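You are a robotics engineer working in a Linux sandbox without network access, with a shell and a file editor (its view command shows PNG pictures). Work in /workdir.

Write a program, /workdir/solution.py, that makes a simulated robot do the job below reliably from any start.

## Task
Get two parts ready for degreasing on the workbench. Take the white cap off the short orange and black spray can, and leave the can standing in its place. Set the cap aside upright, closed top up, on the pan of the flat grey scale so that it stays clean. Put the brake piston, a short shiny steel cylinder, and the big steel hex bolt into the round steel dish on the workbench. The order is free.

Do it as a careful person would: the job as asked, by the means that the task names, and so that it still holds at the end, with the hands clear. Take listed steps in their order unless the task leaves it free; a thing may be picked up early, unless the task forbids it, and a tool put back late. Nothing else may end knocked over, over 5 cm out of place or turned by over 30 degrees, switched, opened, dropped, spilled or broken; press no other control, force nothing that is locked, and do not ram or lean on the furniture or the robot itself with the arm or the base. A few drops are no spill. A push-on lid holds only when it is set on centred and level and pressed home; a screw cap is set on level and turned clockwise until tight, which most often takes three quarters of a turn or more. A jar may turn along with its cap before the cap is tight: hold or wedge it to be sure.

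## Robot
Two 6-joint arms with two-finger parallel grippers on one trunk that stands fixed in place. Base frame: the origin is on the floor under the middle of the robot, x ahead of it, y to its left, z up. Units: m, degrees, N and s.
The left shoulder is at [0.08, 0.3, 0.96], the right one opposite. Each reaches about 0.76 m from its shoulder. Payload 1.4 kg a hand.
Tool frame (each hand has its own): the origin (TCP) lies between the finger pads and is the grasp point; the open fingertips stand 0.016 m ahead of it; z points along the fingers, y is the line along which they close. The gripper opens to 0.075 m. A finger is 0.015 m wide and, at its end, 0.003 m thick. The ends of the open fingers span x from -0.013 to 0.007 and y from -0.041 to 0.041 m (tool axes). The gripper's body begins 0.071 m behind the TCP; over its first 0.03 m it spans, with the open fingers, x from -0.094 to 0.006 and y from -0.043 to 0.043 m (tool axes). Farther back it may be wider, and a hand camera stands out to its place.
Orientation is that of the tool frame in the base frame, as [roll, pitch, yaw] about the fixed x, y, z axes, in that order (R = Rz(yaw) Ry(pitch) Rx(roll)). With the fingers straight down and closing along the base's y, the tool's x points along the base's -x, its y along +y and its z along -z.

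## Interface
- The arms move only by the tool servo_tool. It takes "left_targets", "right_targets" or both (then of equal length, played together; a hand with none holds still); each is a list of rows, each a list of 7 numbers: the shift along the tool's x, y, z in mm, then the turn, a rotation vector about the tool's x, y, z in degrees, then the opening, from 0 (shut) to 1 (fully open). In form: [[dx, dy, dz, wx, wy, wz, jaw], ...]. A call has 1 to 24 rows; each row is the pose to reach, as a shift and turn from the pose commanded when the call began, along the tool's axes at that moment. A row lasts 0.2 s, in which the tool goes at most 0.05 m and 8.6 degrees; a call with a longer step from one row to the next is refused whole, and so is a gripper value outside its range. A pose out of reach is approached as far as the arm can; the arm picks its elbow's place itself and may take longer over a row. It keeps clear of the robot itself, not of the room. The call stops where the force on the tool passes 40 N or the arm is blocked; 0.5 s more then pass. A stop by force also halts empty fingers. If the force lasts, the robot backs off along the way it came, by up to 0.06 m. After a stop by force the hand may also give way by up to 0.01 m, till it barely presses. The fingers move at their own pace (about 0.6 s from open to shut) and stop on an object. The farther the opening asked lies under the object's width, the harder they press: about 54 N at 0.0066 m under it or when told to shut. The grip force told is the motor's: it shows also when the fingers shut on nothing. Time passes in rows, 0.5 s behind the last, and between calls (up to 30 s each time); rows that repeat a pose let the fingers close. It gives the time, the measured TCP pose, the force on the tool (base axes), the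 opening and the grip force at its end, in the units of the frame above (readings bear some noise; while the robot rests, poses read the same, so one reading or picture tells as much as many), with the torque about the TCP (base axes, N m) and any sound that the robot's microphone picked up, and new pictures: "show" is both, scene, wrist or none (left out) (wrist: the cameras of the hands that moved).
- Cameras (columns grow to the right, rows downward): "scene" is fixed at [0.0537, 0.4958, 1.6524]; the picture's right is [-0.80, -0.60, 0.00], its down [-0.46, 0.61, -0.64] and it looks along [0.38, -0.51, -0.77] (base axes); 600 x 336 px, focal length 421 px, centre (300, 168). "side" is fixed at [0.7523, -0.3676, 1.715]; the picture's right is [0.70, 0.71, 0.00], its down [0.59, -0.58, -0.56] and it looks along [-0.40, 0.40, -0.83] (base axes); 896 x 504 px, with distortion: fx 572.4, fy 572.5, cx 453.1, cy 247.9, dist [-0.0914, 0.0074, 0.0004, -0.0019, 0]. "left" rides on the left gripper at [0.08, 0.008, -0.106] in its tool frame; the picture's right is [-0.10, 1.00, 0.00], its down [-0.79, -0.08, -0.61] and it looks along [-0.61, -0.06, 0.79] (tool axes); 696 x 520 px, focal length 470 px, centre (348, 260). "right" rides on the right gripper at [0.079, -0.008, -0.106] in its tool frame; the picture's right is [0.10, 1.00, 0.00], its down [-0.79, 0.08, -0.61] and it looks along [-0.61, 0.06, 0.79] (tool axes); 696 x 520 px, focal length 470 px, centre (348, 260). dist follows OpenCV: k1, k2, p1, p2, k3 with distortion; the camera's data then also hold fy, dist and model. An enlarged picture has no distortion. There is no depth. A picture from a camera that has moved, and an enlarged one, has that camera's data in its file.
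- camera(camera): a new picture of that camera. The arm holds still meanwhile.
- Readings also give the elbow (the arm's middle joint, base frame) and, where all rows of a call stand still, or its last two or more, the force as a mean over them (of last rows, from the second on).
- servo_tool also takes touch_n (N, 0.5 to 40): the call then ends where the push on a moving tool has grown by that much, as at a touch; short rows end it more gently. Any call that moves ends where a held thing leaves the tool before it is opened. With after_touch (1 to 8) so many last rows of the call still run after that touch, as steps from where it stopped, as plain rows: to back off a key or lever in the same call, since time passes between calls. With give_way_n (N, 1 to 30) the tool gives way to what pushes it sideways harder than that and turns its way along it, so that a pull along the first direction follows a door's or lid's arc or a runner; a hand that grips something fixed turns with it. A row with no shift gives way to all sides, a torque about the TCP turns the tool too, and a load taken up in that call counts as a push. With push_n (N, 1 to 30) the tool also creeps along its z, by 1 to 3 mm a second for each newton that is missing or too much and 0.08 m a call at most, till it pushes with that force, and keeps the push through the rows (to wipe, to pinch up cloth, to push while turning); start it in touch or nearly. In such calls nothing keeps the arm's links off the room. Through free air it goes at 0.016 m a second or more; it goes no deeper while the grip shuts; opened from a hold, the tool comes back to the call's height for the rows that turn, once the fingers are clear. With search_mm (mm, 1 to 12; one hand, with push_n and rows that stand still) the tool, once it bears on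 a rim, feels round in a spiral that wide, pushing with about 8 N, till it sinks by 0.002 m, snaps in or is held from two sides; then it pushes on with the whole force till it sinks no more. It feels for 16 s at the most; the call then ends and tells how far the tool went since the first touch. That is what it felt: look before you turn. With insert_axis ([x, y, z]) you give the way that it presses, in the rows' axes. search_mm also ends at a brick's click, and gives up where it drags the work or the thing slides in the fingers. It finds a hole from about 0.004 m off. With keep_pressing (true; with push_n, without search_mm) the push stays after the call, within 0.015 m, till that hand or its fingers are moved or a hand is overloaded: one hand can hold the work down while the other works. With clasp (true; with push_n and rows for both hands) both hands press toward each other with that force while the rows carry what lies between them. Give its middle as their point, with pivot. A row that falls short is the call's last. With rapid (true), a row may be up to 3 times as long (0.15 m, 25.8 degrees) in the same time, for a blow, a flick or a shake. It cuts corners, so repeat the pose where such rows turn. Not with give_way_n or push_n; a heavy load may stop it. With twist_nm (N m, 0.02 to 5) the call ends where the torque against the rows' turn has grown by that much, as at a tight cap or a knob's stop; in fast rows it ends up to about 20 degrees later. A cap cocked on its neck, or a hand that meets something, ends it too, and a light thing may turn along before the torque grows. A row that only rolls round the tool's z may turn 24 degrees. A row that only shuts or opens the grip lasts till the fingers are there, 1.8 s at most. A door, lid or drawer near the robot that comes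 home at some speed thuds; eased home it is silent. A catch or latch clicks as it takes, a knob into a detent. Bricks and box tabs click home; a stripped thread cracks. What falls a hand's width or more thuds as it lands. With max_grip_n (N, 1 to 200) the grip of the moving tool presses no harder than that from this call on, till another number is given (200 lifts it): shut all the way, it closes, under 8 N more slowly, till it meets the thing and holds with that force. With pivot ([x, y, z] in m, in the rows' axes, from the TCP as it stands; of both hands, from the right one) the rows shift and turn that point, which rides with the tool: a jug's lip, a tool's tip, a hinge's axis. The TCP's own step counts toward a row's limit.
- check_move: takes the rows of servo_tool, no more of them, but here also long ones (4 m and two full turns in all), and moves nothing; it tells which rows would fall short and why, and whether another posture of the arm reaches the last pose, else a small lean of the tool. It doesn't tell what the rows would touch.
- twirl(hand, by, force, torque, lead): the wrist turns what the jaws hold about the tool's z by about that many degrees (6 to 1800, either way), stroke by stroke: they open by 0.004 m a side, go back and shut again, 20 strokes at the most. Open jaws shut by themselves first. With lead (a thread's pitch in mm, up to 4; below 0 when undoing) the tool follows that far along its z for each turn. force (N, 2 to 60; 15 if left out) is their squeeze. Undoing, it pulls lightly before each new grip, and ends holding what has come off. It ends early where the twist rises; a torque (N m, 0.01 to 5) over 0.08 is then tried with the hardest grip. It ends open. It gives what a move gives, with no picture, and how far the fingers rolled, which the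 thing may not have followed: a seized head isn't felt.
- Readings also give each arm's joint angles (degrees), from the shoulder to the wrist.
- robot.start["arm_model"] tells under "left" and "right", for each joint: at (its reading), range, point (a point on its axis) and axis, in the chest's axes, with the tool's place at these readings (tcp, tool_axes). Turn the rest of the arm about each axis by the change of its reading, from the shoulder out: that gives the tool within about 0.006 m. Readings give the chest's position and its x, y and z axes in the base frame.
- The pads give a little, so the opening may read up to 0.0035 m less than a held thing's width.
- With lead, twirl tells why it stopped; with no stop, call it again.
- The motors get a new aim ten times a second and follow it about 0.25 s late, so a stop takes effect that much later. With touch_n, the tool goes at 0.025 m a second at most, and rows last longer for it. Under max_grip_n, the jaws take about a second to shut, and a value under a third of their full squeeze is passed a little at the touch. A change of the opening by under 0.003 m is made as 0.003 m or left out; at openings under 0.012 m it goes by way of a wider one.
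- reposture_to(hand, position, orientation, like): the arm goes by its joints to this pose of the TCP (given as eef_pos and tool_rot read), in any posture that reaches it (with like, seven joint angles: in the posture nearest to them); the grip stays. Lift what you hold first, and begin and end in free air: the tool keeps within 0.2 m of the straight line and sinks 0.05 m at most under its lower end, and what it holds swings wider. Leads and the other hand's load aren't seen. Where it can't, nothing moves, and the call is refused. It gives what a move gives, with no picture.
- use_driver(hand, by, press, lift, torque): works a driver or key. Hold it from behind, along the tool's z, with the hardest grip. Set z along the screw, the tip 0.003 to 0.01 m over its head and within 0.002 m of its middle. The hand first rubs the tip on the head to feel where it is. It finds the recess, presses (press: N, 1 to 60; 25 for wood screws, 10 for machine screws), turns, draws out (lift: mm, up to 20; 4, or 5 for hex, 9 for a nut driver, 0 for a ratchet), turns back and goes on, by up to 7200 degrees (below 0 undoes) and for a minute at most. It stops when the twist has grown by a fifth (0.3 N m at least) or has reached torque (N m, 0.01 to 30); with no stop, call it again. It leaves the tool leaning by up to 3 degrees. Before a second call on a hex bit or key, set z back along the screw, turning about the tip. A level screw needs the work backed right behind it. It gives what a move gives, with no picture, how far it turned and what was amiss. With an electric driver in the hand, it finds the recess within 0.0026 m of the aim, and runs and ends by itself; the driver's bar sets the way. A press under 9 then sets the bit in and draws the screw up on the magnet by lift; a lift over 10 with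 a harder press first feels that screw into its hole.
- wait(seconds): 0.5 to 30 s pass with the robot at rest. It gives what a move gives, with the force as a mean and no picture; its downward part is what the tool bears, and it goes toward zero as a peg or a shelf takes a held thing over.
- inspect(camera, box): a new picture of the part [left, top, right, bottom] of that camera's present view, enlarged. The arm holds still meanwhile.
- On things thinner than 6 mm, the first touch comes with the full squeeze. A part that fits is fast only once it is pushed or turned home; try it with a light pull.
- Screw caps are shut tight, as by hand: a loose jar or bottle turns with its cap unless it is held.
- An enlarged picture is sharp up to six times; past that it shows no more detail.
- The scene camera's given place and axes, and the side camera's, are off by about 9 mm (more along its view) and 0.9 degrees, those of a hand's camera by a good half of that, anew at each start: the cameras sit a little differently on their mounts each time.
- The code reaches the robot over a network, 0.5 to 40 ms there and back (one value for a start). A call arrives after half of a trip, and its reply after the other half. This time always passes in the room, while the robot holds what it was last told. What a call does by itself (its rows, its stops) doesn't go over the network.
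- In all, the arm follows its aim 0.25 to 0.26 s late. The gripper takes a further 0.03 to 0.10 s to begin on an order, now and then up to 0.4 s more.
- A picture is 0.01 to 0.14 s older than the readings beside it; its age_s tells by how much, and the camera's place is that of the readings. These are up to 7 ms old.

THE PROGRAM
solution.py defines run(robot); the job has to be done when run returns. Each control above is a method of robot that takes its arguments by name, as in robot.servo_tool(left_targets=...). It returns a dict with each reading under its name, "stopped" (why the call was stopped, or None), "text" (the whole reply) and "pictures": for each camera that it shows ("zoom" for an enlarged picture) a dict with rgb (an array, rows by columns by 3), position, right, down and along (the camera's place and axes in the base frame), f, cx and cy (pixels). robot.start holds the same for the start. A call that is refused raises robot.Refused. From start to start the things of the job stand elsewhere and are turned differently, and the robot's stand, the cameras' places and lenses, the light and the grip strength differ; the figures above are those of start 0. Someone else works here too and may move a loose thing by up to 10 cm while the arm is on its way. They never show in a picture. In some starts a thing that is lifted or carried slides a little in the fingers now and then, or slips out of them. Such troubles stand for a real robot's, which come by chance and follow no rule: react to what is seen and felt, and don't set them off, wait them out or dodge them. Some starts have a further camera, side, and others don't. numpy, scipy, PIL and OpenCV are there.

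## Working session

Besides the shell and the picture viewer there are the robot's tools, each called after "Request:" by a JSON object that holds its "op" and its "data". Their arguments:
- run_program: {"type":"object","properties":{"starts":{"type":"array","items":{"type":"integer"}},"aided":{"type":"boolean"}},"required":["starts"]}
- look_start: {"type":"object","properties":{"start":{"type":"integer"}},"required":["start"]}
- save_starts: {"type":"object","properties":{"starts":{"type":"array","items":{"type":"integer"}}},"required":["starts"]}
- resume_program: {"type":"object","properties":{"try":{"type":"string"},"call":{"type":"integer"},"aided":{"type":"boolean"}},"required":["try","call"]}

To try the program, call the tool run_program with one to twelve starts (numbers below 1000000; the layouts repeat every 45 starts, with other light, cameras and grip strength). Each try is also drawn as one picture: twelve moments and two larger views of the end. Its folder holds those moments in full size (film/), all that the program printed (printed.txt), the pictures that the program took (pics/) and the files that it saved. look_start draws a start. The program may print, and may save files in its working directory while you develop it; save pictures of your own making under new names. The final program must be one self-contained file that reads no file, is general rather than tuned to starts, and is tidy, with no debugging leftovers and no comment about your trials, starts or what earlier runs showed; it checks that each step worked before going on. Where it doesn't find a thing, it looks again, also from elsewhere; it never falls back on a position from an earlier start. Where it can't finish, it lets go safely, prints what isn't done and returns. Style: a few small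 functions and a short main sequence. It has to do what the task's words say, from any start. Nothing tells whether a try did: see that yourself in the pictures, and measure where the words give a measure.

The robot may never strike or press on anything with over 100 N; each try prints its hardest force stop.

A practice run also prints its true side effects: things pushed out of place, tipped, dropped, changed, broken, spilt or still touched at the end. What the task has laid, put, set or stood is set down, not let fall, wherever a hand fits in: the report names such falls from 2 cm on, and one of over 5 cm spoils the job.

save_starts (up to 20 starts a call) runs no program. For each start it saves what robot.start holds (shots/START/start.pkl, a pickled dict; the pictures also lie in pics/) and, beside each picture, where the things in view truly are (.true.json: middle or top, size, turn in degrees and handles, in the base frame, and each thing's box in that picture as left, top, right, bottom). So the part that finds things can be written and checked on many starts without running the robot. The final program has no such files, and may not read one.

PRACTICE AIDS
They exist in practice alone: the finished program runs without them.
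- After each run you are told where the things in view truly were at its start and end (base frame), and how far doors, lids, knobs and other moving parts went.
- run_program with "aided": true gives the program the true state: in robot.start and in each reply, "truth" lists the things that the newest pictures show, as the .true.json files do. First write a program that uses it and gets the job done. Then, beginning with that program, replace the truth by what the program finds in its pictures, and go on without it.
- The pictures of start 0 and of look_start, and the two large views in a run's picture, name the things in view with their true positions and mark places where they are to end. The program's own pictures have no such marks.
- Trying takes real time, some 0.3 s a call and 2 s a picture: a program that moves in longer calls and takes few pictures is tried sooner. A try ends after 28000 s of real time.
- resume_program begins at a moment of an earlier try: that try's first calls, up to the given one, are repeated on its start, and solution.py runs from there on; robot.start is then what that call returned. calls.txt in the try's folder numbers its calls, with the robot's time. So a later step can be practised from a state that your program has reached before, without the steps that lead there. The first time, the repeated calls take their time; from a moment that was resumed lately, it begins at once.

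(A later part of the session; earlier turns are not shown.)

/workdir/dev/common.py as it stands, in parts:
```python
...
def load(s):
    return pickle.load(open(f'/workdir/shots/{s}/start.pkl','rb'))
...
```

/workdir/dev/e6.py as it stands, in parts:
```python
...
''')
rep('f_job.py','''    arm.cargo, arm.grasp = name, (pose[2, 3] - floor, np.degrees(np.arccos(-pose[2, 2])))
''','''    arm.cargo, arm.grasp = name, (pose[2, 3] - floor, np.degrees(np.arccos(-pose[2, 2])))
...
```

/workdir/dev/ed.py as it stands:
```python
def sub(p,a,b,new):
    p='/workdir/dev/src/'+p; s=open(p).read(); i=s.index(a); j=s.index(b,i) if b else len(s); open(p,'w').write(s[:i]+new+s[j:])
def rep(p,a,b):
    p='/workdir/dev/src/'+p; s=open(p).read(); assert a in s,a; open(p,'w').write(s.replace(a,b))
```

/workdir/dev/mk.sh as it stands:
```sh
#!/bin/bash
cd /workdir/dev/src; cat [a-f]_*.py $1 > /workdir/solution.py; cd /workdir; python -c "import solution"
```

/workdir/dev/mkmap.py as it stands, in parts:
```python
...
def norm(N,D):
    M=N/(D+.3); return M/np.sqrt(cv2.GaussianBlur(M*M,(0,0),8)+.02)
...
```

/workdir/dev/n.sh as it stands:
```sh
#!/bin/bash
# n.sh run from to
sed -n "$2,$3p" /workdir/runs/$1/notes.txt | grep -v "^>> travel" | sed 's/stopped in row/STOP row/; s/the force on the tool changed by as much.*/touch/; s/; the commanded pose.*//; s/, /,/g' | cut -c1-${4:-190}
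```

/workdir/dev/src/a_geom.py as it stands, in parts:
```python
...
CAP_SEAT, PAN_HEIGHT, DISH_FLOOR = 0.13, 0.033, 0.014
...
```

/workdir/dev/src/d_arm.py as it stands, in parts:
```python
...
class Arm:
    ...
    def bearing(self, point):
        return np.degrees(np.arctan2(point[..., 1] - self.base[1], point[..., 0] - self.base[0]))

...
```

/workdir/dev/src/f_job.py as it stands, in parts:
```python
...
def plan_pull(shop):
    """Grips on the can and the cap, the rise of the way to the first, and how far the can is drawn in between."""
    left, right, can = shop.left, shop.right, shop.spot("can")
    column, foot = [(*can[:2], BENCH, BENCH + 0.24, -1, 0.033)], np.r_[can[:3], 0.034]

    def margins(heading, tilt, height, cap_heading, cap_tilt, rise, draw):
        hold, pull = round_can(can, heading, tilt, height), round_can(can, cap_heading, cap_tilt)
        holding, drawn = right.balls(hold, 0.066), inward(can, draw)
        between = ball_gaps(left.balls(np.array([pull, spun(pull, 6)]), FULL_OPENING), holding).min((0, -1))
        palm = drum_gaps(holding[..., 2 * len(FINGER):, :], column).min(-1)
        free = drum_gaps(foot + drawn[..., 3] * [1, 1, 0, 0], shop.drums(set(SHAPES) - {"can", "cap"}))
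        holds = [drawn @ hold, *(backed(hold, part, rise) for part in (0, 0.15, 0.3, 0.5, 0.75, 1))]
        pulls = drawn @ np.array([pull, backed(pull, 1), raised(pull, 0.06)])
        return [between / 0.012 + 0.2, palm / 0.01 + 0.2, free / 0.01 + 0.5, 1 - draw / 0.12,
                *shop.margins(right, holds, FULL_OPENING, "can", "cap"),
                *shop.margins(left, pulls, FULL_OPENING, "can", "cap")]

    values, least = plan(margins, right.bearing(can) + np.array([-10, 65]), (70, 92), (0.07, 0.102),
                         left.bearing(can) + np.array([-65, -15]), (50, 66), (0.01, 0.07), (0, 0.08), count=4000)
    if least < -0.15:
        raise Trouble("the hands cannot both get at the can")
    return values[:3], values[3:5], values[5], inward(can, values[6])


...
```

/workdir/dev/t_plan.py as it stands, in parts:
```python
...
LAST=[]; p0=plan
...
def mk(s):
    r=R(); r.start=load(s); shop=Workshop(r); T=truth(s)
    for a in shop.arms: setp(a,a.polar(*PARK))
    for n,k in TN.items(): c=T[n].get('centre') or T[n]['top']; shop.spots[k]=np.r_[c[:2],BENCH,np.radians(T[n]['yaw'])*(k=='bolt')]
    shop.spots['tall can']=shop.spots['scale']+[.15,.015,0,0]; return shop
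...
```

```bash
cd /workdir/dev; ./n.sh 045_start107 280 370 170 | grep -v "refine (?"
```

```text
   #201 323.7 l 5 r [-8.0,-11.7,33.7,0.5,-0.7,0.6,1.0]  -> (0.5913 0.131 1.0474) F (0.4 0.3 0.8) w 0.0749  
   #203 325.2 l 4 r [2.5,-0.6,26.6,-0.3,0.4,-0.7,1.0]  -> (0.602 0.1099 1.0357) F (-6.0 1.9 -0.7) w 0.0749  
   #204 325.9 l 1 r [0.2,-1.6,0.3,0.1,0.1,-0.3,1.0]  -> (0.6022 0.1095 1.0357) F (2.5 1.7 1.9) w 0.0749  
   #205 326.7 l 1 r [0.4,-1.6,-0.1,0.1,0.3,-0.4,1.0]  -> (0.6022 0.1095 1.0356) F (0.9 1.8 0.7) w 0.0749  
   #206 327.4 l 1 r [0.3,-1.6,-0.2,0.3,0.1,-0.2,1.0]  -> (0.6019 0.1096 1.0354) F (-3.1 1.0 -1.7) w 0.0749  
   #207 328.2 l 1 r [0.0,-1.4,-0.0,0.2,0.0,-0.2,1.0]  -> (0.602 0.1094 1.0358) F (4.9 0.9 2.6) w 0.0749  
   #208 328.9 l 1 r [0.5,-1.4,-0.1,0.2,0.0,-0.2,1.0]  -> (0.6019 0.1095 1.0355) F (0.9 1.0 -0.2) w 0.0749  
   #209 329.7 l 1 r [0.2,-1.3,-0.1,0.3,0.0,-0.1,1.0]  -> (0.6018 0.1095 1.0355) F (0.5 1.4 0.2) w 0.0749  
   #211 331.0 l 3 r [0.6,-3.2,19.4,0.3,0.0,-0.2,1.0]  -> (0.606 0.1017 1.0353) F (-6.0 4.6 -0.2) w 0.0749  
   #212 331.9 l 2 r [3.6,-4.1,11.1,0.8,0.0,-0.2,1.0]  -> (0.6091 0.0973 1.036) F (-6.5 6.3 1.7) w 0.0746  
   #213 332.9 l 2 r [6.2,-5.3,6.3,1.3,0.4,-0.6,1.0]  -> (0.6099 0.0962 1.0357) F (2.5 5.8 6.4) w 0.0746  
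   #214 333.8 l 2 r [6.4,-5.6,5.0,1.2,0.7,-0.4,1.0]  -> (0.6099 0.0946 1.0359) F (4.9 6.7 7.4) w 0.0746  
   #215 334.8 l 2 r [7.1,-5.0,3.7,0.8,1.1,-1.2,1.0]  -> (0.6099 0.094 1.0352) F (-0.4 7.4 5.8) w 0.0746  
   #216 335.7 l 2 r [6.7,-4.7,2.9,0.6,1.0,-1.2,1.0]  -> (0.6097 0.0935 1.0348) F (5.7 7.6 9.6) w 0.0744  
   #217 336.6 l 2 r [6.5,-4.3,2.5,0.5,0.9,-1.2,1.0]  -> (0.6091 0.0938 1.0343) F (1.6 8.1 8.1) w 0.0744  
      TRUE can [0.612,0.095,0.932] yaw -79.0 tilt 1
   #219 337.8 l 2 r [5.8,-4.6,7.8,0.6,0.9,-1.1,1.0]  -> (0.609 0.0927 1.0334) F (1.9 10.5 9.7) w 0.0744  
   #220 338.7 l 2 r [5.4,-4.0,6.6,0.5,0.8,-1.0,1.0]  -> (0.609 0.0922 1.033) F (-1.1 10.7 9.3) w 0.0741  (left hand out of reach,approached as far as the arm can: row 2 (
   #221 339.4 l 2 r [5.2,-3.7,6.0,0.5,0.6,-0.8,1.0]  -> (0.6089 0.0923 1.0333) F (-2.3 11.6 9.1) w 0.0741  (left hand out of reach,approached as far as the arm can: row 1
   #222 340.2 l 2 r [5.4,-3.7,6.2,0.5,0.6,-0.8,1.0]  -> (0.6089 0.0923 1.0333) F (-1.0 10.8 9.3) w 0.0741  (left hand out of reach,approached as far as the arm can: row 1
   #223 340.9 l 2 r [5.4,-3.7,6.2,0.5,0.6,-0.7,1.0]  -> (0.6089 0.0923 1.0333) F (-1.2 12.3 9.0) w 0.0741  (left hand out of reach,approached as far as the arm can: row 1
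   #224 341.7 l 2 r [5.4,-3.7,6.2,0.5,0.6,-0.7,1.0]  -> (0.6089 0.0922 1.0333) F (-0.4 11.7 8.5) w 0.0741  (left hand out of reach,approached as far as the arm can: row 1
   #225 342.4 l 2 r [5.5,-3.7,6.1,0.6,0.6,-0.7,1.0]  -> (0.6089 0.0922 1.0333) F (-1.0 11.7 9.3) w 0.0741  (left hand out of reach,approached as far as the arm can: row 1
   #226 343.6 l 2 r [0.0,0.0,0.0,0.0,0.0,0.0,0.0] {'max_grip_n': 45} -> (0.6058 0.0889 1.0314) F (4.5 10.1 12.3) w 0.064  
>> work_off 
   #227 346.3 l 11 r [-24.9,1.6,-10.2,-11.0,0.0,-4.8,0.0]  -> (0.6059 0.0912 1.0333) F (6.2 13.5 6.6) w 0.064  
      TRUE can [0.609,0.098,0.932] yaw -72.0 tilt 2
   #228 349.1 l 11 r [-21.2,0.5,-8.5,10.9,0.4,5.1,0.0]  -> (0.6138 0.0839 1.0338) F (-3.9 4.6 -1.3) w 0.0642  
      TRUE can [0.616,0.091,0.932] yaw -77.0 tilt 3
      TRUE cap [0.618,0.088,1.004] yaw -76.0 tilt 3
   #229 351.8 l 11 r [-23.7,0.8,-12.5,-10.5,-0.3,-5.9,0.0]  -> (0.6112 0.0869 1.0367) F (8.4 9.2 -0.6) w 0.064  
      TRUE can [0.612,0.095,0.933] yaw -73.0 tilt 4
      TRUE cap [0.616,0.092,1.005] yaw -70.0 tilt 4
   #230 354.5 l 11 r [-16.0,-3.8,-12.1,10.4,0.6,6.1,0.0]  -> (0.6198 0.0873 1.0567) F (-8.9 4.7 -8.1) w 0.0642  
      TRUE can [0.614,0.093,0.933] yaw -76.0 tilt 2
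   #231 356.7 l 9 r [-21.6,-7.2,-63.8,2.3,-8.3,2.5,0.0]  -> (0.5672 0.0895 1.1137) F (7.5 -0.4 4.4) w 0.0351 STOP row 8 (left hand): the held thing left the tool
      TRUE can [0.608,0.101,0.934] yaw -75.0 tilt 2
      TRUE cap [0.61,0.101,1.007] yaw -95.0 tilt 2
!! TROUBLE in work_off the left hand was stopped: STOP row 8 (left hand): the held thing left the tool
>> put_back right
   #232 357.7 r 1 r [-10.0,0.6,-0.8,0.0,-0.0,0.0,0.0]  -> (0.6266 0.1048 0.9364) F (1.1 1.2 -1.3) w 0.0645  
   #233 358.5 r 1 r [-11.0,-0.1,-0.6,-0.0,-0.5,-0.0,0.0]  -> (0.6261 0.1039 0.9368) F (6.2 4.6 -4.6) w 0.0645  
      TRUE can [0.607,0.1,0.932] yaw -75.0 tilt 3
   #234 359.2 r 1 r [-10.7,0.2,0.2,-0.0,-1.2,-0.1,0.0]  -> (0.6258 0.104 0.9366) F (-0.8 -1.3 -3.4) w 0.0645  
   #235 360.0 r 1 r [-10.9,-0.0,0.3,-0.0,-1.4,-0.1,0.0]  -> (0.6254 0.1026 0.938) F (5.1 3.8 -4.0) w 0.0645  
   #236 360.7 r 1 r [-9.6,0.8,1.6,-0.0,-1.9,-0.2,0.0]  -> (0.6249 0.1027 0.9383) F (6.3 3.3 -4.6) w 0.0645  
   #237 361.5 r 1 r [-9.3,0.4,1.9,-0.2,-1.8,-0.2,0.0]  -> (0.6255 0.1034 0.9399) F (-0.3 -0.3 -4.0) w 0.0645  
      TRUE can [0.606,0.1,0.934] yaw -75.0 tilt 3
   #238 362.2 r 1 r [-7.7,0.1,1.2,0.1,-1.5,-0.2,0.0]  -> (0.6262 0.1043 0.9451) F (3.4 1.9 -4.0) w 0.0645  
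      TRUE can [0.607,0.101,0.939] yaw -75.0 tilt 2
      TRUE cap [0.609,0.102,1.013] yaw -95.0 tilt 2
   #239 365.2 r 12 r [-7.0,-43.3,67.1,-0.1,1.8,-0.5,0.0]  -> (0.6866 0.1364 0.9321) F (2.4 5.4 -6.2) w 0.0645  (right hand out of reach,approached as far as the arm can: 
      TRUE can [0.673,0.143,0.985] yaw -70.0 tilt 1
      TRUE cap [0.671,0.143,1.058] yaw -90.0 tilt 1
   #240 366.7 r 5 r [-14.6,-29.5,-3.8,4.1,-1.9,-0.1,0.0]  -> (0.6991 0.1179 0.942) F (7.4 7.5 -9.5) w 0.0645  
      TRUE can [0.678,0.12,0.988] yaw -73.0 tilt 2
      TRUE cap [0.675,0.12,1.062] yaw -93.0 tilt 2
   #241 367.7 r 2 r [-3.9,-8.0,1.5,1.6,-1.1,0.6,0.0]  -> (0.7043 0.1185 0.9796) F (-11.6 -2.0 -2.9) w 0.0645  
      TRUE can [0.677,0.117,0.988] yaw -73.0 tilt 2
      TRUE cap [0.674,0.117,1.061] yaw -93.0 tilt 2
   #242 369.5 r 6 r [34.0,-6.1,-1.5,1.1,4.2,0.9,0.0]  -> (0.7281 0.0785 0.9673) F (-2.8 -2.0 -2.1) w 0.0645  
      TRUE can [0.703,0.073,0.945] yaw -81.0 tilt 4
      TRUE cap [0.708,0.074,1.018] yaw -101.0 tilt 4
   #243 370.9 r 7 r [24.4,39.6,2.0,-5.8,2.2,-1.7,0.0]  -> (0.7228 0.0887 0.9604) F (-5.7 -2.5 0.7) w 0.0645  (right hand out of reach,approached as far as the arm can: ro
      TRUE can [0.706,0.087,0.938] yaw -80.0 tilt 4
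      TRUE cap [0.711,0.089,1.012] yaw -100.0 tilt 4
   #244 372.5 r 5 r [16.6,28.8,0.8,-4.9,1.9,-1.1,0.0]  -> (0.7071 0.1096 0.9207) F (1.8 1.0 -4.4) w 0.0645  
      TRUE can [0.693,0.107,0.933] yaw -76.0 tilt 4
      TRUE cap [0.697,0.111,1.006] yaw -95.0 tilt 4
   #245 373.9 r 4 r [-24.5,4.6,-1.9,-0.3,-1.7,-0.3,0.0]  -> (0.7018 0.1156 0.9417) F (7.2 4.9 -5.6) w 0.0645  
      TRUE can [0.679,0.109,0.945] yaw -75.0 tilt 4
      TRUE cap [0.682,0.113,1.018] yaw -94.0 tilt 4
   #246 374.8 r 2 r [3.7,-4.9,2.7,0.4,-1.1,-0.1,0.0]  -> (0.7044 0.1163 0.9436) F (5.5 3.1 -3.4) w 0.0645  
      TRUE can [0.678,0.109,0.933] yaw -75.0 tilt 4
      TRUE cap [0.681,0.112,1.006] yaw -94.0 tilt 4
   #247 375.8 r 2 r [5.9,-3.8,0.3,0.5,0.7,0.1,0.0]  -> (0.7082 0.1156 0.9729) F (-6.1 -2.4 2.5) w 0.0645  
      TRUE can [0.683,0.112,0.933] yaw -75.0 tilt 4
      TRUE cap [0.686,0.116,1.006] yaw -94.0 tilt 4
   #248 377.7 r 6 r [35.4,-1.7,-2.0,0.6,4.5,0.7,0.0]  -> (0.7066 0.1141 0.9333) F (3.6 1.8 -4.5) w 0.0645  
      TRUE can [0.687,0.114,0.933] yaw -75.0 tilt 3
      TRUE cap [0.69,0.117,1.006] yaw -94.0 tilt 3
>> back_out right 0.0455
   #249 378.8 r 2 r [0.0,0.0,0.0,0.0,0.0,0.0,1.0]  -> (0.7067 0.1142 0.9388) F (5.0 3.5 -1.2) w 0.0749  
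      TRUE can [0.682,0.109,0.931] yaw -75.0 tilt 0
      TRUE cap [0.682,0.109,1.004] yaw -94.0 tilt 0
   #250 379.8 r 2 r [1.4,-0.1,-7.4,-0.1,2.1,0.1,1.0]  -> (0.7042 0.1119 0.9559) F (-3.6 -2.9 -1.3) w 0.0749  
   #251 381.1 r 4 r [14.0,-0.3,-10.4,-0.0,3.5,0.2,1.0]  -> (0.6983 0.1079 0.97) F (-0.3 1.4 1.5) w 0.0749  
```

```bash
cd /workdir/dev; ./n.sh 045_start109 50 68 190; ./n.sh 045_start107 68 86 190
```

```text
search (piston 11 (0.7198 [0.4152,0.019,0.85,0.0])) [37 0.3s]
search (bolt 11 (0.5239 [0.5586,-0.1115,0.85,1.9416])) [37 4.8s]
>> fetch  piston
refine (can (0.6747 [0.541,-0.003,0.85,0.0]) moved [-0.2,-0.2,0.0,0.0] sight 1.0) [38 0.0s]
refine (dish (0.7521 [0.4028,-0.2455,0.85,0.0]) moved [-1.7,0.5,0.0,0.0] sight 1.0) [39 0.0s]
refine (scale (0.5414 [0.4622,0.192,0.85,0.0024]) moved [3.9,2.7,0.0,-1.6] sight 0.3552) [40 0.0s]
plan (plan_pick [50.2288,21.0451,0.9837,15.3967,-0.0287,-0.0126] [1.0,0.89,0.99,1.05,1.25,7.2,1.33,1.9,1.05]) [40 4.6s]
   #41 55.9 r 2 r [0.0,0.0,0.0,0.0,0.0,0.0,0.8]  -> (0.2198 -0.3278 1.0398) F (0.7 0.2 1.4) w 0.064  
minimise (travel [0.0,0.0,0.0088,0.0517]) [41 1.4s]
   #42 61.2 r 17 r [-75.1,377.3,144.2,-24.2,3.9,-52.3,0.8]  -> (0.4122 0.0211 0.9466) F (-4.5 -3.9 -2.2) w 0.064  
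refine (piston (0.591 [0.4152,0.0183,0.85,0.0]) moved [0.0,-0.7,0.0,0.0] sight 2.0) [44 0.0s]
   #45 63.2 r 4 r [6.8,1.7,52.8,-0.2,0.2,-0.2,0.8]  -> (0.4213 0.0331 0.8977) F (-5.0 -4.6 -0.3) w 0.064  
      TRUE piston [0.378,-0.059,0.865] yaw -73.0 tilt 0
   #46 64.6 r 4 r [6.7,0.8,21.0,-0.0,0.2,0.2,0.8]  -> (0.4207 0.0347 0.8777) F (1.0 -0.2 1.2) w 0.064  
   #47 66.0 r 2 r [0.0,0.0,0.0,0.0,0.0,0.0,0.0] {'max_grip_n': 200} -> (0.4203 0.0347 0.8757) F (-2.9 -2.1 -0.3) w 0.0  
!! TROUBLE in fetch the fingers shut beside the piston
   #48 66.9 l 2 r [0.0,0.0,0.0,0.0,0.0,0.0,1.0]  -> (0.2187 0.3295 1.0396) F (0.6 -0.1 0.3) w 0.0751  
   #49 68.2 r 4 r [-18.9,1.1,-46.2,-0.0,-0.0,0.0,0.0]  -> (0.4192 0.0339 0.9143) F (-1.9 -2.3 -2.0) w 0.0  
refine (scale (0.6937 [0.6138,0.3016,0.85,0.0064]) moved [0.4,-3.0,0.0,3.9] sight 1.0) [45 0.0s]
plan (plan_pick [40.1473,50.8428,1.0,-11.1377,0.0303,0.0012] [1.0,0.75,1.0,0.66,0.51,2.34,1.02,2.9,1.01]) [45 4.6s]
   #46 84.3 r 2 r [0.0,0.0,0.0,0.0,0.0,0.0,0.9]  -> (0.2259 -0.326 1.0342) F (0.6 1.2 0.4) w 0.064  
   #47 89.5 r 23 r [-149.7,474.7,194.9,-28.8,-22.3,-41.6,0.9]  -> (0.5268 0.0919 0.9178) F (-0.1 -1.7 0.4) w 0.064  
refine (piston (0.7575 [0.547,0.1246,0.85,0.0]) moved [0.0,-0.3,0.0,0.0] sight 2.0) [49 0.0s]
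   #50 91.2 r 4 r [2.3,-1.0,53.5,0.0,-0.2,-0.4,0.9]  -> (0.5575 0.1184 0.882) F (-5.3 -5.2 -0.3) w 0.064  
   #51 92.3 r 3 r [12.4,-2.3,15.5,0.0,0.6,0.1,0.9]  -> (0.5604 0.1184 0.8606) F (-12.5 -10.6 0.0) w 0.064  
   #52 93.5 r 2 r [0.0,0.0,0.0,0.0,0.0,0.0,0.0] {'max_grip_n': 200} -> (0.5613 0.1197 0.8606) F (-4.6 -4.4 0.6) w 0.033  
      TRUE piston [0.553,0.126,0.865] yaw -112.0 tilt 0
   #53 94.8 r 4 r [-31.7,0.7,-41.1,0.0,0.0,-0.0,0.0]  -> (0.5509 0.1102 0.882) F (0.4 1.9 -2.9) w 0.033  
      TRUE piston [0.543,0.117,0.885] yaw -111.0 tilt 3
   #54 96.2 r 3 r [-25.0,1.3,-17.4,-0.1,-2.8,0.1,0.0]  -> (0.5571 0.1161 0.9261) F (0.0 0.6 -1.0) w 0.0 STOP row 3 (right hand): the held thing left the tool
      TRUE piston [0.527,0.146,0.865] yaw -113.0 tilt 0
!! TROUBLE in fetch the right hand was stopped: STOP row 3 (right hand): the held thing left the tool
   #55 97.2 l 2 r [0.0,0.0,0.0,0.0,0.0,0.0,1.0]  -> (0.2194 0.329 1.0404) F (0.1 0.3 0.4) w 0.0749  
   #56 98.5 r 2 r [0.0,0.0,0.0,0.0,0.0,0.0,1.0]  -> (0.5574 0.116 0.9261) F (1.9 1.1 1.4) w 0.0746  
>> survey 
```

```bash
cd /workdir/dev; cat > t_j.py <<'E'
import pickle,sys,numpy as np
st,LOG=pickle.load(open('/workdir/runs/%s/log.pkl'%sys.argv[1],'rb'))
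h=sys.argv[4] if len(sys.argv)>4 else 'right'
for i in range(int(sys.argv[2]),int(sys.argv[3])+1):
    (n,k),r=LOG[i-1]
    t=[x for x in r.get('truth') or [] if x['name'].startswith('small')]
    print(i,n,r['time_s'],r[h+'_eef_pos'],r[h+'_tool_rot'],r[h+'_joint angles'],t[0]['centre'] if t else '', [l[:260] for l in r['text'].split('\n') if 'reach' in l])
E
python t_j.py 045_start107 176 198;  python t_j.py 045_start107 237 252
```

```text
237 servo_tool 361.5 [0.6255, 0.1034, 0.9399] [145.9, 84.0, -174.9] [34.1, 53.9, 0.0, 76.1, -35.0, 84.8, 2.9] [0.606, 0.1, 0.934] []
238 servo_tool 362.2 [0.6262, 0.1043, 0.9451] [141.6, 85.2, -179.3] [34.1, 53.8, 0.0, 76.1, -36.2, 85.0, 2.6] [0.607, 0.101, 0.939] []
239 servo_tool 365.2 [0.6866, 0.1364, 0.9321] [157.4, 82.1, -159.2] [32.3, 82.6, 0.0, 18.4, -3.6, 78.9, 1.6] [0.673, 0.143, 0.985] ['right hand out of reach, approached as far as the arm can: row 12 (row 12: the arm is stretched; short by 0.003 m and 0.0 degrees)']
240 servo_tool 366.7 [0.6991, 0.1179, 0.942] [162.1, 83.1, -156.9] [30.9, 80.1, 0.0, 21.9, -5.3, 79.9, 0.9] [0.678, 0.12, 0.988] []
241 servo_tool 367.7 [0.7043, 0.1185, 0.9796] [129.6, 87.9, 170.0] [30.8, 79.6, 0.0, 19.3, -7.5, 80.4, 1.4] [0.677, 0.117, 0.988] []
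242 servo_tool 369.5 [0.7281, 0.0785, 0.9673] [134.3, 84.8, 167.7] [28.2, 80.6, 0.0, 17.9, -4.9, 84.8, 3.4] [0.703, 0.073, 0.945] []
243 servo_tool 370.9 [0.7228, 0.0887, 0.9604] [140.6, 84.9, 174.9] [29.1, 81.7, 0.0, 16.9, -4.6, 84.7, 2.9] [0.706, 0.087, 0.938] ['right hand out of reach, approached as far as the arm can: row 4 (row 4: the arm is stretched; short by 0.011 m and 1.0 degrees)']
244 servo_tool 372.5 [0.7071, 0.1096, 0.9207] [159.4, 82.2, -161.6] [30.4, 84.5, 0.0, 17.1, -4.2, 81.3, 1.6] [0.693, 0.107, 0.933] []
245 servo_tool 373.9 [0.7018, 0.1156, 0.9417] [158.4, 82.8, -161.9] [30.9, 81.2, 0.0, 19.6, -4.0, 81.1, 1.6] [0.679, 0.109, 0.945] []
246 servo_tool 374.8 [0.7044, 0.1163, 0.9436] [153.6, 84.6, -166.6] [30.8, 81.8, 0.0, 19.7, -6.6, 81.0, 1.6] [0.678, 0.109, 0.933] []
247 servo_tool 375.8 [0.7082, 0.1156, 0.9729] [120.4, 87.9, 160.2] [30.6, 81.1, 0.0, 17.9, -8.0, 80.9, 1.6] [0.683, 0.112, 0.933] []
248 servo_tool 377.7 [0.7066, 0.1141, 0.9333] [156.3, 84.1, -164.3] [30.7, 83.8, 0.0, 17.3, -5.7, 81.2, 1.5] [0.687, 0.114, 0.933] []
249 servo_tool 378.8 [0.7067, 0.1142, 0.9388] [154.1, 84.9, -166.6] [30.7, 82.1, 0.0, 20.4, -7.9, 81.4, 1.5] [0.682, 0.109, 0.931] []
250 servo_tool 379.8 [0.7042, 0.1119, 0.9559] [154.3, 85.0, -166.4] [30.6, 77.9, 0.0, 25.2, -8.5, 81.2, 1.5] [0.682, 0.109, 0.931] []
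251 servo_tool 381.1 [0.6983, 0.1079, 0.97] [151.3, 86.0, -169.2] [30.6, 71.6, 0.0, 35.4, -13.4, 81.1, 1.4] [0.682, 0.109, 0.931] []
252 servo_tool 382.9 [0.6853, 0.0969, 0.919] [167.4, 75.7, -153.4] [30.3, 70.8, 0.0, 39.1, -5.8, 81.0, 0.9] [0.682, 0.109, 0.931] []Traceback (most recent call last):
  File "/workdir/dev/t_j.py", line 7, in <module>
    print(i,n,r['time_s'],r[h+'_eef_pos'],r[h+'_tool_rot'],r[h+'_joint angles'],t[0]['centre'] if t else '', [l[:260] for l in r['text'].split('\n') if 'reach' in l])
              ~^^^^^^^^^^
KeyError: 'time_s'
```

```bash
cd /workdir; sed -n 236,243p runs/045_start107/calls.txt | cut -c1-150; cat > solution.py <<'E'
def run(robot):
    def show(r): print(r['time_s'], r['right_eef_pos'], r['right_joint angles'], r['right_force'], [x['centre'] for x in r.get('truth') or [] if x['name'].startswith('small')])
    show(robot.start)
    for _ in range(12): show(robot.wait(seconds=0.5))
    for _ in range(3): show(robot.wait(seconds=3))
E
```

```text
236 360.7 s servo_tool
237 361.5 s servo_tool
238 362.2 s servo_tool
239 365.2 s servo_tool
240 366.7 s servo_tool
241 367.7 s servo_tool
242 369.5 s servo_tool
243 370.9 s servo_tool
```

Request:
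{"op": "resume_program", "data": {"try": "045_start107", "call": 239, "aided": true}}

```text
start 107: the program ran to its end; ended at 388 s after 15 calls; force stops 0; side effects: lubricant can is still touched; picture: runs/046_start107/film.png
truly, at the start (base frame, m): small capped brake cleaner can middle [0.693, 0.114, 0.931], turned -78.0 degrees; lid middle [0.693, 0.114, 1.003], turned -78.0 degrees; scale pan top [0.62, 0.3, 0.883], turned -90.0 degrees; brake piston middle [0.555, 0.123, 0.865], turned -112.0 degrees; steel parts dish middle [0.528, -0.219, 0.871], turned 175.0 degrees; M10 hex bolt middle [0.721, -0.027, 0.858], turned -35.0 degrees; scale tare key middle [0.52, 0.247, 0.879], slid to -0.0 (shut 0.0, open 0.002); parts scale middle [0.595, 0.3, 0.866], turned -90.0 degrees; brake cleaner can middle [0.77, 0.315, 0.996], turned -90.0 degrees; copper paste tin middle [0.775, 0.21, 0.863], turned -90.0 degrees; sponge middle [0.78, -0.255, 0.866]; left workbench drawer middle [0.775, 0.339, 0.724], slid to 0.0 (shut 0.0, open 0.685); brake disc middle [0.82, -0.42, 0.852], turned -90.0 degrees
truly, at the end (base frame, m): small capped brake cleaner can middle [0.676, 0.112, 0.951], turned -74.0 degrees; lid middle [0.678, 0.114, 1.024], turned -94.0 degrees; scale pan top [0.62, 0.3, 0.883], turned -90.0 degrees; brake piston middle [0.554, -0.22, 0.879], turned -162.0 degrees; steel parts dish middle [0.528, -0.219, 0.871], turned 175.0 degrees; M10 hex bolt middle [0.51, -0.222, 0.872], turned 54.0 degrees; copper paste tin middle [0.775, 0.21, 0.863], turned -90.0 degrees; spanner middle [0.83, 0.07, 0.854], turned -90.0 degrees; brake cleaner can middle [0.77, 0.315, 0.996], turned -90.0 degrees; parts scale middle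 [0.595, 0.3, 0.866], turned -90.0 degrees; scale tare key middle [0.52, 0.247, 0.879], slid to -0.0 (shut 0.0, open 0.002); motorcycle battery middle [0.94, 0.12, 0.921], turned -90.0 degrees; bench can spray button middle [0.77, 0.315, 1.153], slid to -0.0 (shut 0.0, open 0.003); radiator cap middle [0.885, 0.28, 0.856], turned -90.0 degrees; middle workbench drawer middle [0.775, -0.1, 0.724], slid to 0.0 (shut 0.0, open 0.685); left workbench drawer middle [0.775, 0.339, 0.724], slid to 0.0 (shut 0.0, open 0.685)
truly, parts that move: scale tare key slides from 0 (shut) to 2 (open) mm: -0 at the start, -0 to -0 on the way, -0 at the end; left workbench drawer slides from 0 (shut) to 685 (open) mm: 0 at the start, 0 to 0 on the way, 0 at the end; bench can spray button slides from 0 (shut) to 3 (open) mm: -0 at the start, -0 to -0 on the way, -0 at the end; middle workbench drawer slides from 0 (shut) to 685 (open) mm: 0 at the start, 0 to 0 on the way, 0 at the end; right workbench drawer slides from 0 (shut) to 685 (open) mm: 0 at the start, 0 to 0 on the way, 0 at the end; bronze bush slides from 0 (shut) to 26 (open) mm: 0 at the start, 0 to 0 on the way, 0 at the end
365.2 [0.6868, 0.1363, 0.9321] [32.3, 82.6, 0.0, 18.4, -3.6, 78.9, 1.6] [1.8, 4.5, -7.8] [[0.673, 0.143, 0.985]]
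366.2 [0.6894, 0.1341, 0.9347] [32.1, 82.6, 0.0, 18.4, -4.3, 78.9, 1.6] [3.6, 5.0, -6.9] [[0.671, 0.137, 0.983]]
367.2 [0.6971, 0.1295, 0.9672] [31.6, 81.2, 0.0, 17.9, -6.9, 79.5, 1.8] [5.0, 4.5, -6.0] [[0.671, 0.127, 0.967]]
368.3 [0.7034, 0.1181, 0.9579] [30.9, 81.1, 0.0, 19.0, -6.3, 80.6, 1.9] [4.7, 1.4, -4.3] [[0.676, 0.113, 0.95]]
369.3 [0.7034, 0.1181, 0.958] [30.9, 81.1, 0.0, 19.0, -6.3, 80.6, 1.9] [4.3, 3.6, -5.7] [[0.676, 0.113, 0.95]]
370.3 [0.7034, 0.118, 0.958] [30.9, 81.1, 0.0, 19.0, -6.3, 80.6, 1.9] [4.6, 3.0, -5.3] [[0.676, 0.113, 0.95]]
371.4 [0.7034, 0.118, 0.958] [30.9, 81.0, 0.0, 19.0, -6.3, 80.6, 1.9] [4.2, 2.3, -5.4] [[0.676, 0.113, 0.95]]
372.4 [0.7035, 0.118, 0.958] [30.9, 81.0, 0.0, 19.0, -6.3, 80.6, 1.9] [4.9, 2.3, -5.3] [[0.676, 0.113, 0.95]]
373.4 [0.7035, 0.1179, 0.958] [30.9, 81.0, 0.0, 19.0, -6.3, 80.6, 1.9] [4.7, 2.2, -5.1] [[0.676, 0.113, 0.95]]
374.4 [0.7035, 0.1179, 0.9581] [30.9, 81.0, 0.0, 19.1, -6.3, 80.6, 1.9] [2.9, 2.0, -4.6] [[0.676, 0.113, 0.95]]
375.5 [0.7035, 0.1179, 0.9581] [30.9, 81.0, 0.0, 19.1, -6.3, 80.6, 1.9] [4.0, 1.8, -4.5] [[0.676, 0.113, 0.95]]
376.5 [0.7035, 0.1178, 0.9581] [30.9, 81.0, 0.0, 19.1, -6.3, 80.6, 1.9] [4.8, 2.0, -5.3] [[0.676, 0.113, 0.95]]
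377.5 [0.7035, 0.1178, 0.9581] [30.9, 81.0, 0.0, 19.1, -6.3, 80.6, 1.9] [4.0, 2.4, -4.6] [[0.676, 0.113, 0.95]]
381.1 [0.7035, 0.1177, 0.9582] [30.8, 80.9, 0.0, 19.1, -6.3, 80.6, 1.9] [2.9, 2.3, -5.5] [[0.676, 0.113, 0.951]]
384.6 [0.7035, 0.1176, 0.9583] [30.8, 80.9, 0.0, 19.2, -6.3, 80.6, 1.9] [2.5, 3.0, -5.9] [[0.676, 0.113, 0.951]]
388.1 [0.7038, 0.1175, 0.9586] [30.8, 80.9, 0.0, 19.2, -6.3, 80.6, 1.9] [2.7, 2.1, -5.4] [[0.676, 0.112, 0.951]]
```

```bash
cd /workdir/dev; ./mk.sh z_dev.py; cat > t_settle.py <<'E'
import pickle,sys,glob,numpy as np
R=[]
for d in sorted(glob.glob('/workdir/runs/04[1-5]*')):
    try: st,LOG=pickle.load(open(d+'/log.pkl','rb'))
    except Exception: continue
    S=[(k,r) for (n,k),r in LOG if n=='servo_tool']
    for (k,r),(k2,r2) in zip(S,S[1:]):
        h='left' if 'left_targets' in k else 'right'
        if not np.any(np.array(k[h+'_targets'])[:,:6]): continue
        if h+'_targets' in k2 and (np.any(np.array(k2[h+'_targets'])[:,:6]) or k2[h+'_targets'][0][6]==0): continue
        R.append((r[h+'_joint angles'][3],1000*np.linalg.norm(np.subtract(r[h+'_eef_pos'],r2[h+'_eef_pos'])),len(k[h+'_targets'])))
R=np.array(R)
for a,b in((0,25),(25,35),(35,45),(45,60),(60,80),(80,100),(100,130),(130,170)):
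    x=R[(R[:,0]>=a)&(R[:,0]<b),1]
    if len(x): print(a,b,len(x),np.percentile(x,[50,90,100]).round(1))
E
python t_settle.py
cat > t_elb.py <<'E'
import pickle,sys,glob,numpy as np
for d in sorted(glob.glob('/workdir/runs/04[1-5]*')):
    try: st,LOG=pickle.load(open(d+'/log.pkl','rb'))
    except Exception: continue
    S=[r for (n,k),r in LOG if n=='servo_tool']
    print(d[-12:],[ (min(r[h+'_joint angles'][3] for r in S)) for h in('left','right')],end=' | ')
E
python t_elb.py
```

```text
0 25 2 [ 8.1 10.2 10.7]
35 45 4 [ 5.5 13.6 15.2]
45 60 17 [ 0.2  2.6 13.2]
60 80 45 [0.4 5.7 7.8]
80 100 94 [ 0.8  3.4 17.4]
100 130 349 [ 0.3  1.4 17.2]
130 170 13 [ 0.4  7.9 13.6]
/041_start90 [53.1, 51.6] | /041_start91 [63.2, 48.9] | /041_start92 [60.5, 41.8] | /041_start93 [59.4, 36.9] | /041_start94 [64.3, 49.6] | /041_start95 [71.4, 36.5] | 042_start100 [67.1, 20.9] | 042_start101 [50.7, 50.3] | /042_start96 [61.2, 50.7] | /042_start97 [64.3, 51.7] | /042_start98 [56.6, 49.4] | /042_start99 [66.2, 53.9] | 043_start100 [68.9, 51.1] | 043_start102 [37.5, 47.4] | 043_start103 [55.8, 48.0] | 043_start104 [46.9, 57.9] | 043_start105 [53.6, 54.5] | /043_start93 [60.9, 45.2] | 044_start102 [55.4, 48.9] | 044_start104 [44.8, 59.2] | 044_start106 [62.3, 56.7] | 044_start107 [27.7, 15.5] | 044_start108 [59.2, 54.7] | /044_start74 [64.5, 50.9] | 045_start104 [46.5, 57.6] | 045_start107 [27.0, 15.6] | 045_start109 [58.9, 53.5] | 045_start110 [47.6, 16.6] | 045_start111 [54.0, 50.5] | 045_start112 [52.1, 47.7] | 
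```

```bash
cd /workdir/dev; ./n.sh 045_start107 243 300 170 | grep -v "^   #2[01]"; cat > t_pics.py <<'E'
import pickle,sys,cv2,numpy as np
st,LOG=pickle.load(open('/workdir/runs/%s/log.pkl'%sys.argv[1],'rb'))
ims=[]
for i in sys.argv[2:]:
    for p in LOG[int(i)-1][1]['pictures'].values():
        im=cv2.resize(cv2.imdecode(p['rgb'],1),(696,520))[...,::-1].copy(); cv2.putText(im,i,(5,25),0,.8,(0,0,255),2); ims.append(im)
while len(ims)%2: ims.append(0*ims[0])
cv2.imwrite('a.png',np.vstack([np.hstack(ims[k:k+2]) for k in range(0,len(ims),2)]))
E
python t_pics.py 045_start107 200 202 210 218
```

```text
   #173 293.0 r 24 r [-286.8,465.1,173.1,-39.9,-44.6,-34.4,1.0]  -> (0.6474 0.0607 0.9853) F (-5.9 -4.4 -0.6) w 0.0749  
refine (? (0.6737 [0.6871,0.1183,0.8538,0.0]) moved [-0.5,5.2,3.8,0.0] sight 0.9333) [174 0.1s]
   #175 294.6 r 5 r [1.4,6.0,36.1,-0.7,-5.2,-0.6,1.0]  -> (0.6703 0.0867 0.9735) F (-13.4 -8.9 -0.3) w 0.0749  
refine (? (0.7165 [0.6808,0.1113,0.8473,0.0]) moved [-6.3,-7.1,-6.5,0.0] sight 0.9167) [176 0.1s]
   #177 296.1 r 4 r [19.3,-2.0,21.8,-0.0,-4.8,0.2,1.0]  -> (0.6839 0.0973 0.948) F (-13.7 -8.0 1.7) w 0.0749  
refine (? (0.7217 [0.6854,0.114,0.8531,0.0]) moved [4.6,2.7,5.8,0.0] sight 1.0) [178 0.1s]
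   #179 297.7 r 4 r [2.3,-1.9,27.3,-0.1,-4.1,0.1,1.0]  -> (0.7062 0.1139 0.9316) F (6.4 2.5 -2.3) w 0.0749  
   #180 298.7 r 2 r [-9.5,-0.1,-2.2,0.1,-0.4,0.0,1.0]  -> (0.7068 0.114 0.9644) F (3.3 1.6 0.8) w 0.0749  
   #181 299.8 r 3 r [23.2,-0.9,-0.9,0.1,3.0,0.5,1.0]  -> (0.7041 0.1127 0.9325) F (4.1 2.2 0.8) w 0.0749  
   #182 300.8 r 2 r [-8.9,-0.5,0.1,0.1,-1.2,-0.3,1.0]  -> (0.7053 0.1125 0.934) F (-4.1 -3.1 0.5) w 0.0749  
   #183 301.5 r 1 r [-7.2,0.4,-0.4,-0.0,-0.9,-0.3,1.0]  -> (0.7046 0.1124 0.935) F (-1.2 -2.0 -1.2) w 0.0749  
   #184 302.2 r 1 r [-6.3,-0.0,0.3,0.1,-0.3,-0.2,1.0]  -> (0.7053 0.1132 0.9418) F (1.6 1.2 -1.8) w 0.0749  
refine (? (0.6555 [0.689,0.1159,0.8516,0.0]) moved [3.6,1.8,-1.5,0.0] sight 0.8833) [185 0.1s]
   #186 303.1 r 1 r [2.0,-1.1,1.7,0.1,0.2,-0.1,1.0]  -> (0.7076 0.1139 0.9686) F (-5.4 -2.8 2.8) w 0.0749  
   #187 304.6 r 4 r [29.0,-1.0,0.6,0.1,2.6,0.6,1.0]  -> (0.7076 0.1142 0.9365) F (-1.7 -1.4 2.0) w 0.0749  
   #188 305.3 r 1 r [-3.1,-0.2,-1.1,0.1,1.0,0.4,1.0]  -> (0.7072 0.1124 0.9338) F (2.0 1.6 0.1) w 0.0749  
   #189 306.1 r 1 r [-5.8,1.1,0.0,-0.0,-0.6,-0.1,1.0]  -> (0.707 0.1126 0.952) F (-1.6 -1.3 1.0) w 0.0749  
   #190 307.1 r 2 r [12.3,0.1,1.6,-0.0,0.5,0.1,1.0]  -> (0.706 0.1141 0.9436) F (0.0 -1.4 2.8) w 0.0749  
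   #191 307.9 r 1 r [3.9,-1.4,0.8,0.1,-0.1,-0.1,1.0]  -> (0.7068 0.113 0.9368) F (-3.1 -1.5 6.1) w 0.0749  
   #192 308.6 r 1 r [-2.8,0.2,0.2,-0.0,-0.5,-0.2,1.0]  -> (0.7089 0.1133 0.9589) F (-1.9 -0.6 5.7) w 0.0749  
   #193 309.8 r 2 r [0.0,0.0,0.0,0.0,0.0,0.0,0.0] {'max_grip_n': 200} -> (0.7068 0.1136 0.9327) F (-0.7 -0.2 3.0) w 0.0642  
   #194 312.7 r 12 r [9.4,40.1,-67.3,0.0,0.0,-0.2,0.0]  -> (0.6435 0.0964 0.9644) F (1.6 -1.5 3.1) w 0.0642  
      TRUE can [0.619,0.087,0.939] yaw -80.0 tilt 5
      TRUE cap [0.614,0.085,1.011] yaw -80.0 tilt 5
   #195 314.6 r 7 r [32.7,13.2,-8.9,-1.0,6.8,1.9,0.0]  -> (0.6322 0.0975 0.9304) F (0.9 -1.7 3.7) w 0.0642  
      TRUE can [0.616,0.093,0.931] yaw -80.0 tilt 0
      TRUE cap [0.616,0.093,1.003] yaw -80.0 tilt 0
   #196 315.8 r 2 r [-1.0,5.5,-0.2,-1.2,-0.6,-0.1,0.0]  -> (0.6305 0.0997 0.9307) F (4.2 -0.6 4.4) w 0.0642  
      TRUE can [0.614,0.095,0.931] yaw -80.0 tilt 0
      TRUE cap [0.614,0.095,1.003] yaw -80.0 tilt 0
>> hold_down right
   #197 316.7 r 2 r [12.9,-0.5,1.6,-0.0,0.0,-0.0,0.0]  -> (0.63 0.1002 0.9305) F (3.7 -0.3 9.2) w 0.0642  
   #198 317.7 r 2 r [12.7,-1.2,1.6,0.1,0.1,0.1,0.0]  -> (0.6294 0.1003 0.9307) F (-1.9 -5.9 13.2) w 0.0642  
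      TRUE cap [0.612,0.095,1.004] yaw -79.0 tilt 1
>> close_in  left [-68.0301,65.8736]
   #199 322.0 l 19 r [-291.6,-226.0,155.8,57.4,-35.2,54.1,1.0]  -> (0.5888 0.1672 1.0512) F (0.3 0.7 1.4) w 0.0749  
refine (? (0.5076 [0.603,0.0888,0.8531,0.0]) moved [-6.1,-11.4,3.1,0.0] sight 0.7667) [200 0.1s]
refine (? (0.4758 [0.6032,0.0876,0.8531,0.0]) moved [0.1,-1.3,0.0,0.0] sight 0.75) [202 0.1s]
refine (? (0.4027 [0.6017,0.0886,0.8536,0.0]) moved [-1.5,1.0,0.4,0.0] sight 0.7667) [210 0.1s]
      TRUE can [0.612,0.095,0.932] yaw -79.0 tilt 1
refine (? (0.5023 [0.6029,0.0841,0.8517,0.0]) moved [1.1,-4.6,-2.0,0.0] sight 0.7) [218 0.1s]
```

View /workdir/dev/a.png

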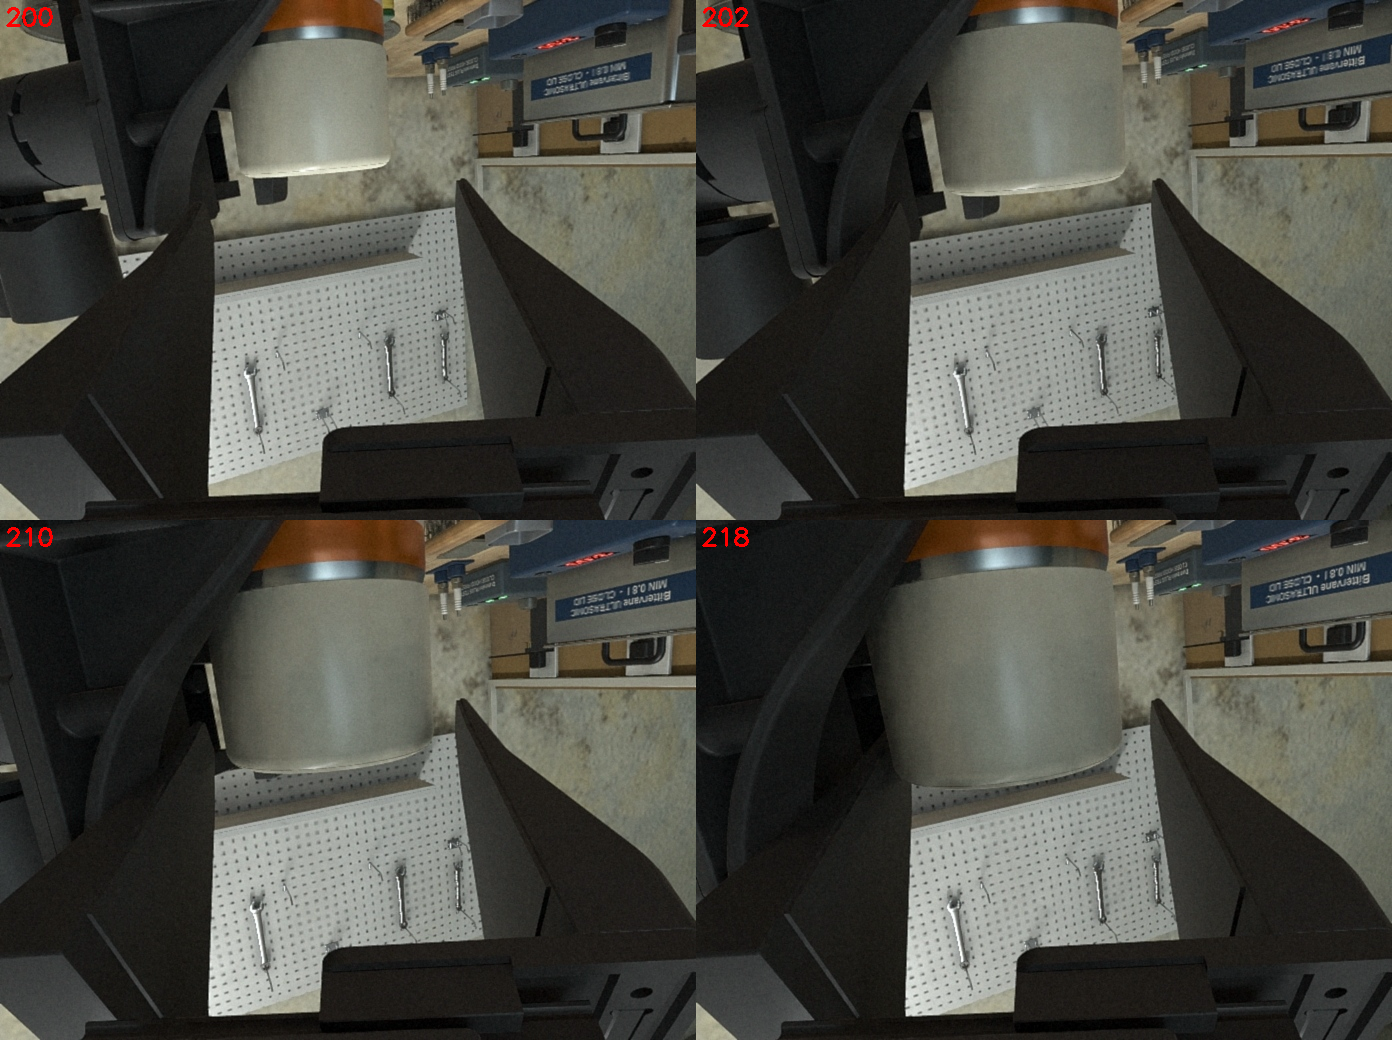

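```bash
cd /workdir/dev; cat > t_pull.py <<'E'
from t_plan import *
for s in eval(sys.argv[1]):
    try: shop=mk(s)
    except KeyError as e: continue
    for n in('piston','bolt'): del shop.spots[n]
    shop.spots['tin']=shop.spots['scale']+[.155,-.09,0,0]
    shop.spots['cap']=shop.spots['can']+[0,0,CAP_SEAT,0]
    try: plan_pull(shop)
    except Trouble: pass
    v=LAST[0]; c=shop.spots['can']; print(s,f'd{v[6]*1000:.0f} R {v[0]-shop.right.bearing(c):.0f} t{v[1]:.0f} z{v[2]*1000:.0f} r{v[5]*1000:.0f} L {v[3]-shop.left.bearing(c):.0f} t{v[4]:.0f}',LAST[1],flush=True)
E
python t_pull.py "[17,28,29,0,12,22,16,5]"
python - <<'E'
from ed import *
rep('f_job.py','1 - draw / 0.12,','1 / (1 + draw / 0.1),')
rep('f_job.py','(0.01, 0.07), (0, 0.08), count=4000)','(0.01, 0.07), (0, 0.14), count=4000)')
rep('f_job.py','np.array([-65, -15])','np.array([-75, -15])')
E
python t_pull.py "[17,28,29,0,12,22,16,5]"
```

```text
17 d79 R 19 t88 z102 r10 L -44 t66 [0.42 0.99 0.99 0.34 0.29 0.25 0.99 0.66]
28 d39 R 44 t82 z94 r12 L -26 t66 [0.46 0.99 0.99 0.68 0.52 0.93 0.99 0.87]
29 d0 R 27 t83 z99 r34 L -57 t65 [0.49 0.99 0.99 0.99 0.66 0.96 0.99 0.96]
0 d27 R 47 t81 z95 r14 L -56 t66 [0.65 0.99 0.99 0.78 0.73 0.89 0.99 0.89]
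12 d41 R 7 t85 z98 r63 L -46 t66 [0.42 0.99 0.99 0.66 0.41 0.99 0.99 0.84]
22 d11 R 49 t83 z98 r30 L -38 t66 [0.51 0.99 0.99 0.91 0.65 0.98 0.99 0.99]
16 d24 R 53 t76 z83 r14 L -43 t65 [0.56 0.99 0.99 0.8  0.67 0.91 0.99 0.94]
5 d0 R 50 t76 z90 r36 L -55 t64 [0.99 0.99 0.99 0.99 0.99 0.99 0.99 0.99]
17 d140 R 9 t87 z102 r55 L -55 t63 [0.44 0.99 0.99 0.42 0.33 0.45 0.99 0.9 ]
28 d80 R 44 t83 z99 r26 L -43 t66 [0.49 0.99 0.99 0.56 0.65 0.94 0.99 0.94]
29 d4 R 27 t83 z99 r15 L -57 t65 [0.48 0.99 0.99 0.96 0.66 0.96 0.99 0.96]
0 d50 R 46 t80 z94 r19 L -61 t66 [0.75 0.99 0.99 0.67 0.77 0.89 0.99 0.89]
12 d81 R 6 t83 z95 r70 L -54 t64 [0.48 0.99 0.99 0.55 0.51 0.99 0.99 0.94]
22 d93 R 51 t79 z93 r11 L -62 t66 [0.83 0.99 0.99 0.52 0.87 0.91 0.99 0.93]
16 d103 R 53 t78 z91 r17 L -61 t62 [0.9  0.99 0.99 0.49 0.9  0.9  0.99 0.99]
5 d0 R 51 t76 z90 r36 L -54 t64 [0.99 0.99 0.99 0.99 0.99 0.99 0.99 0.99]
```

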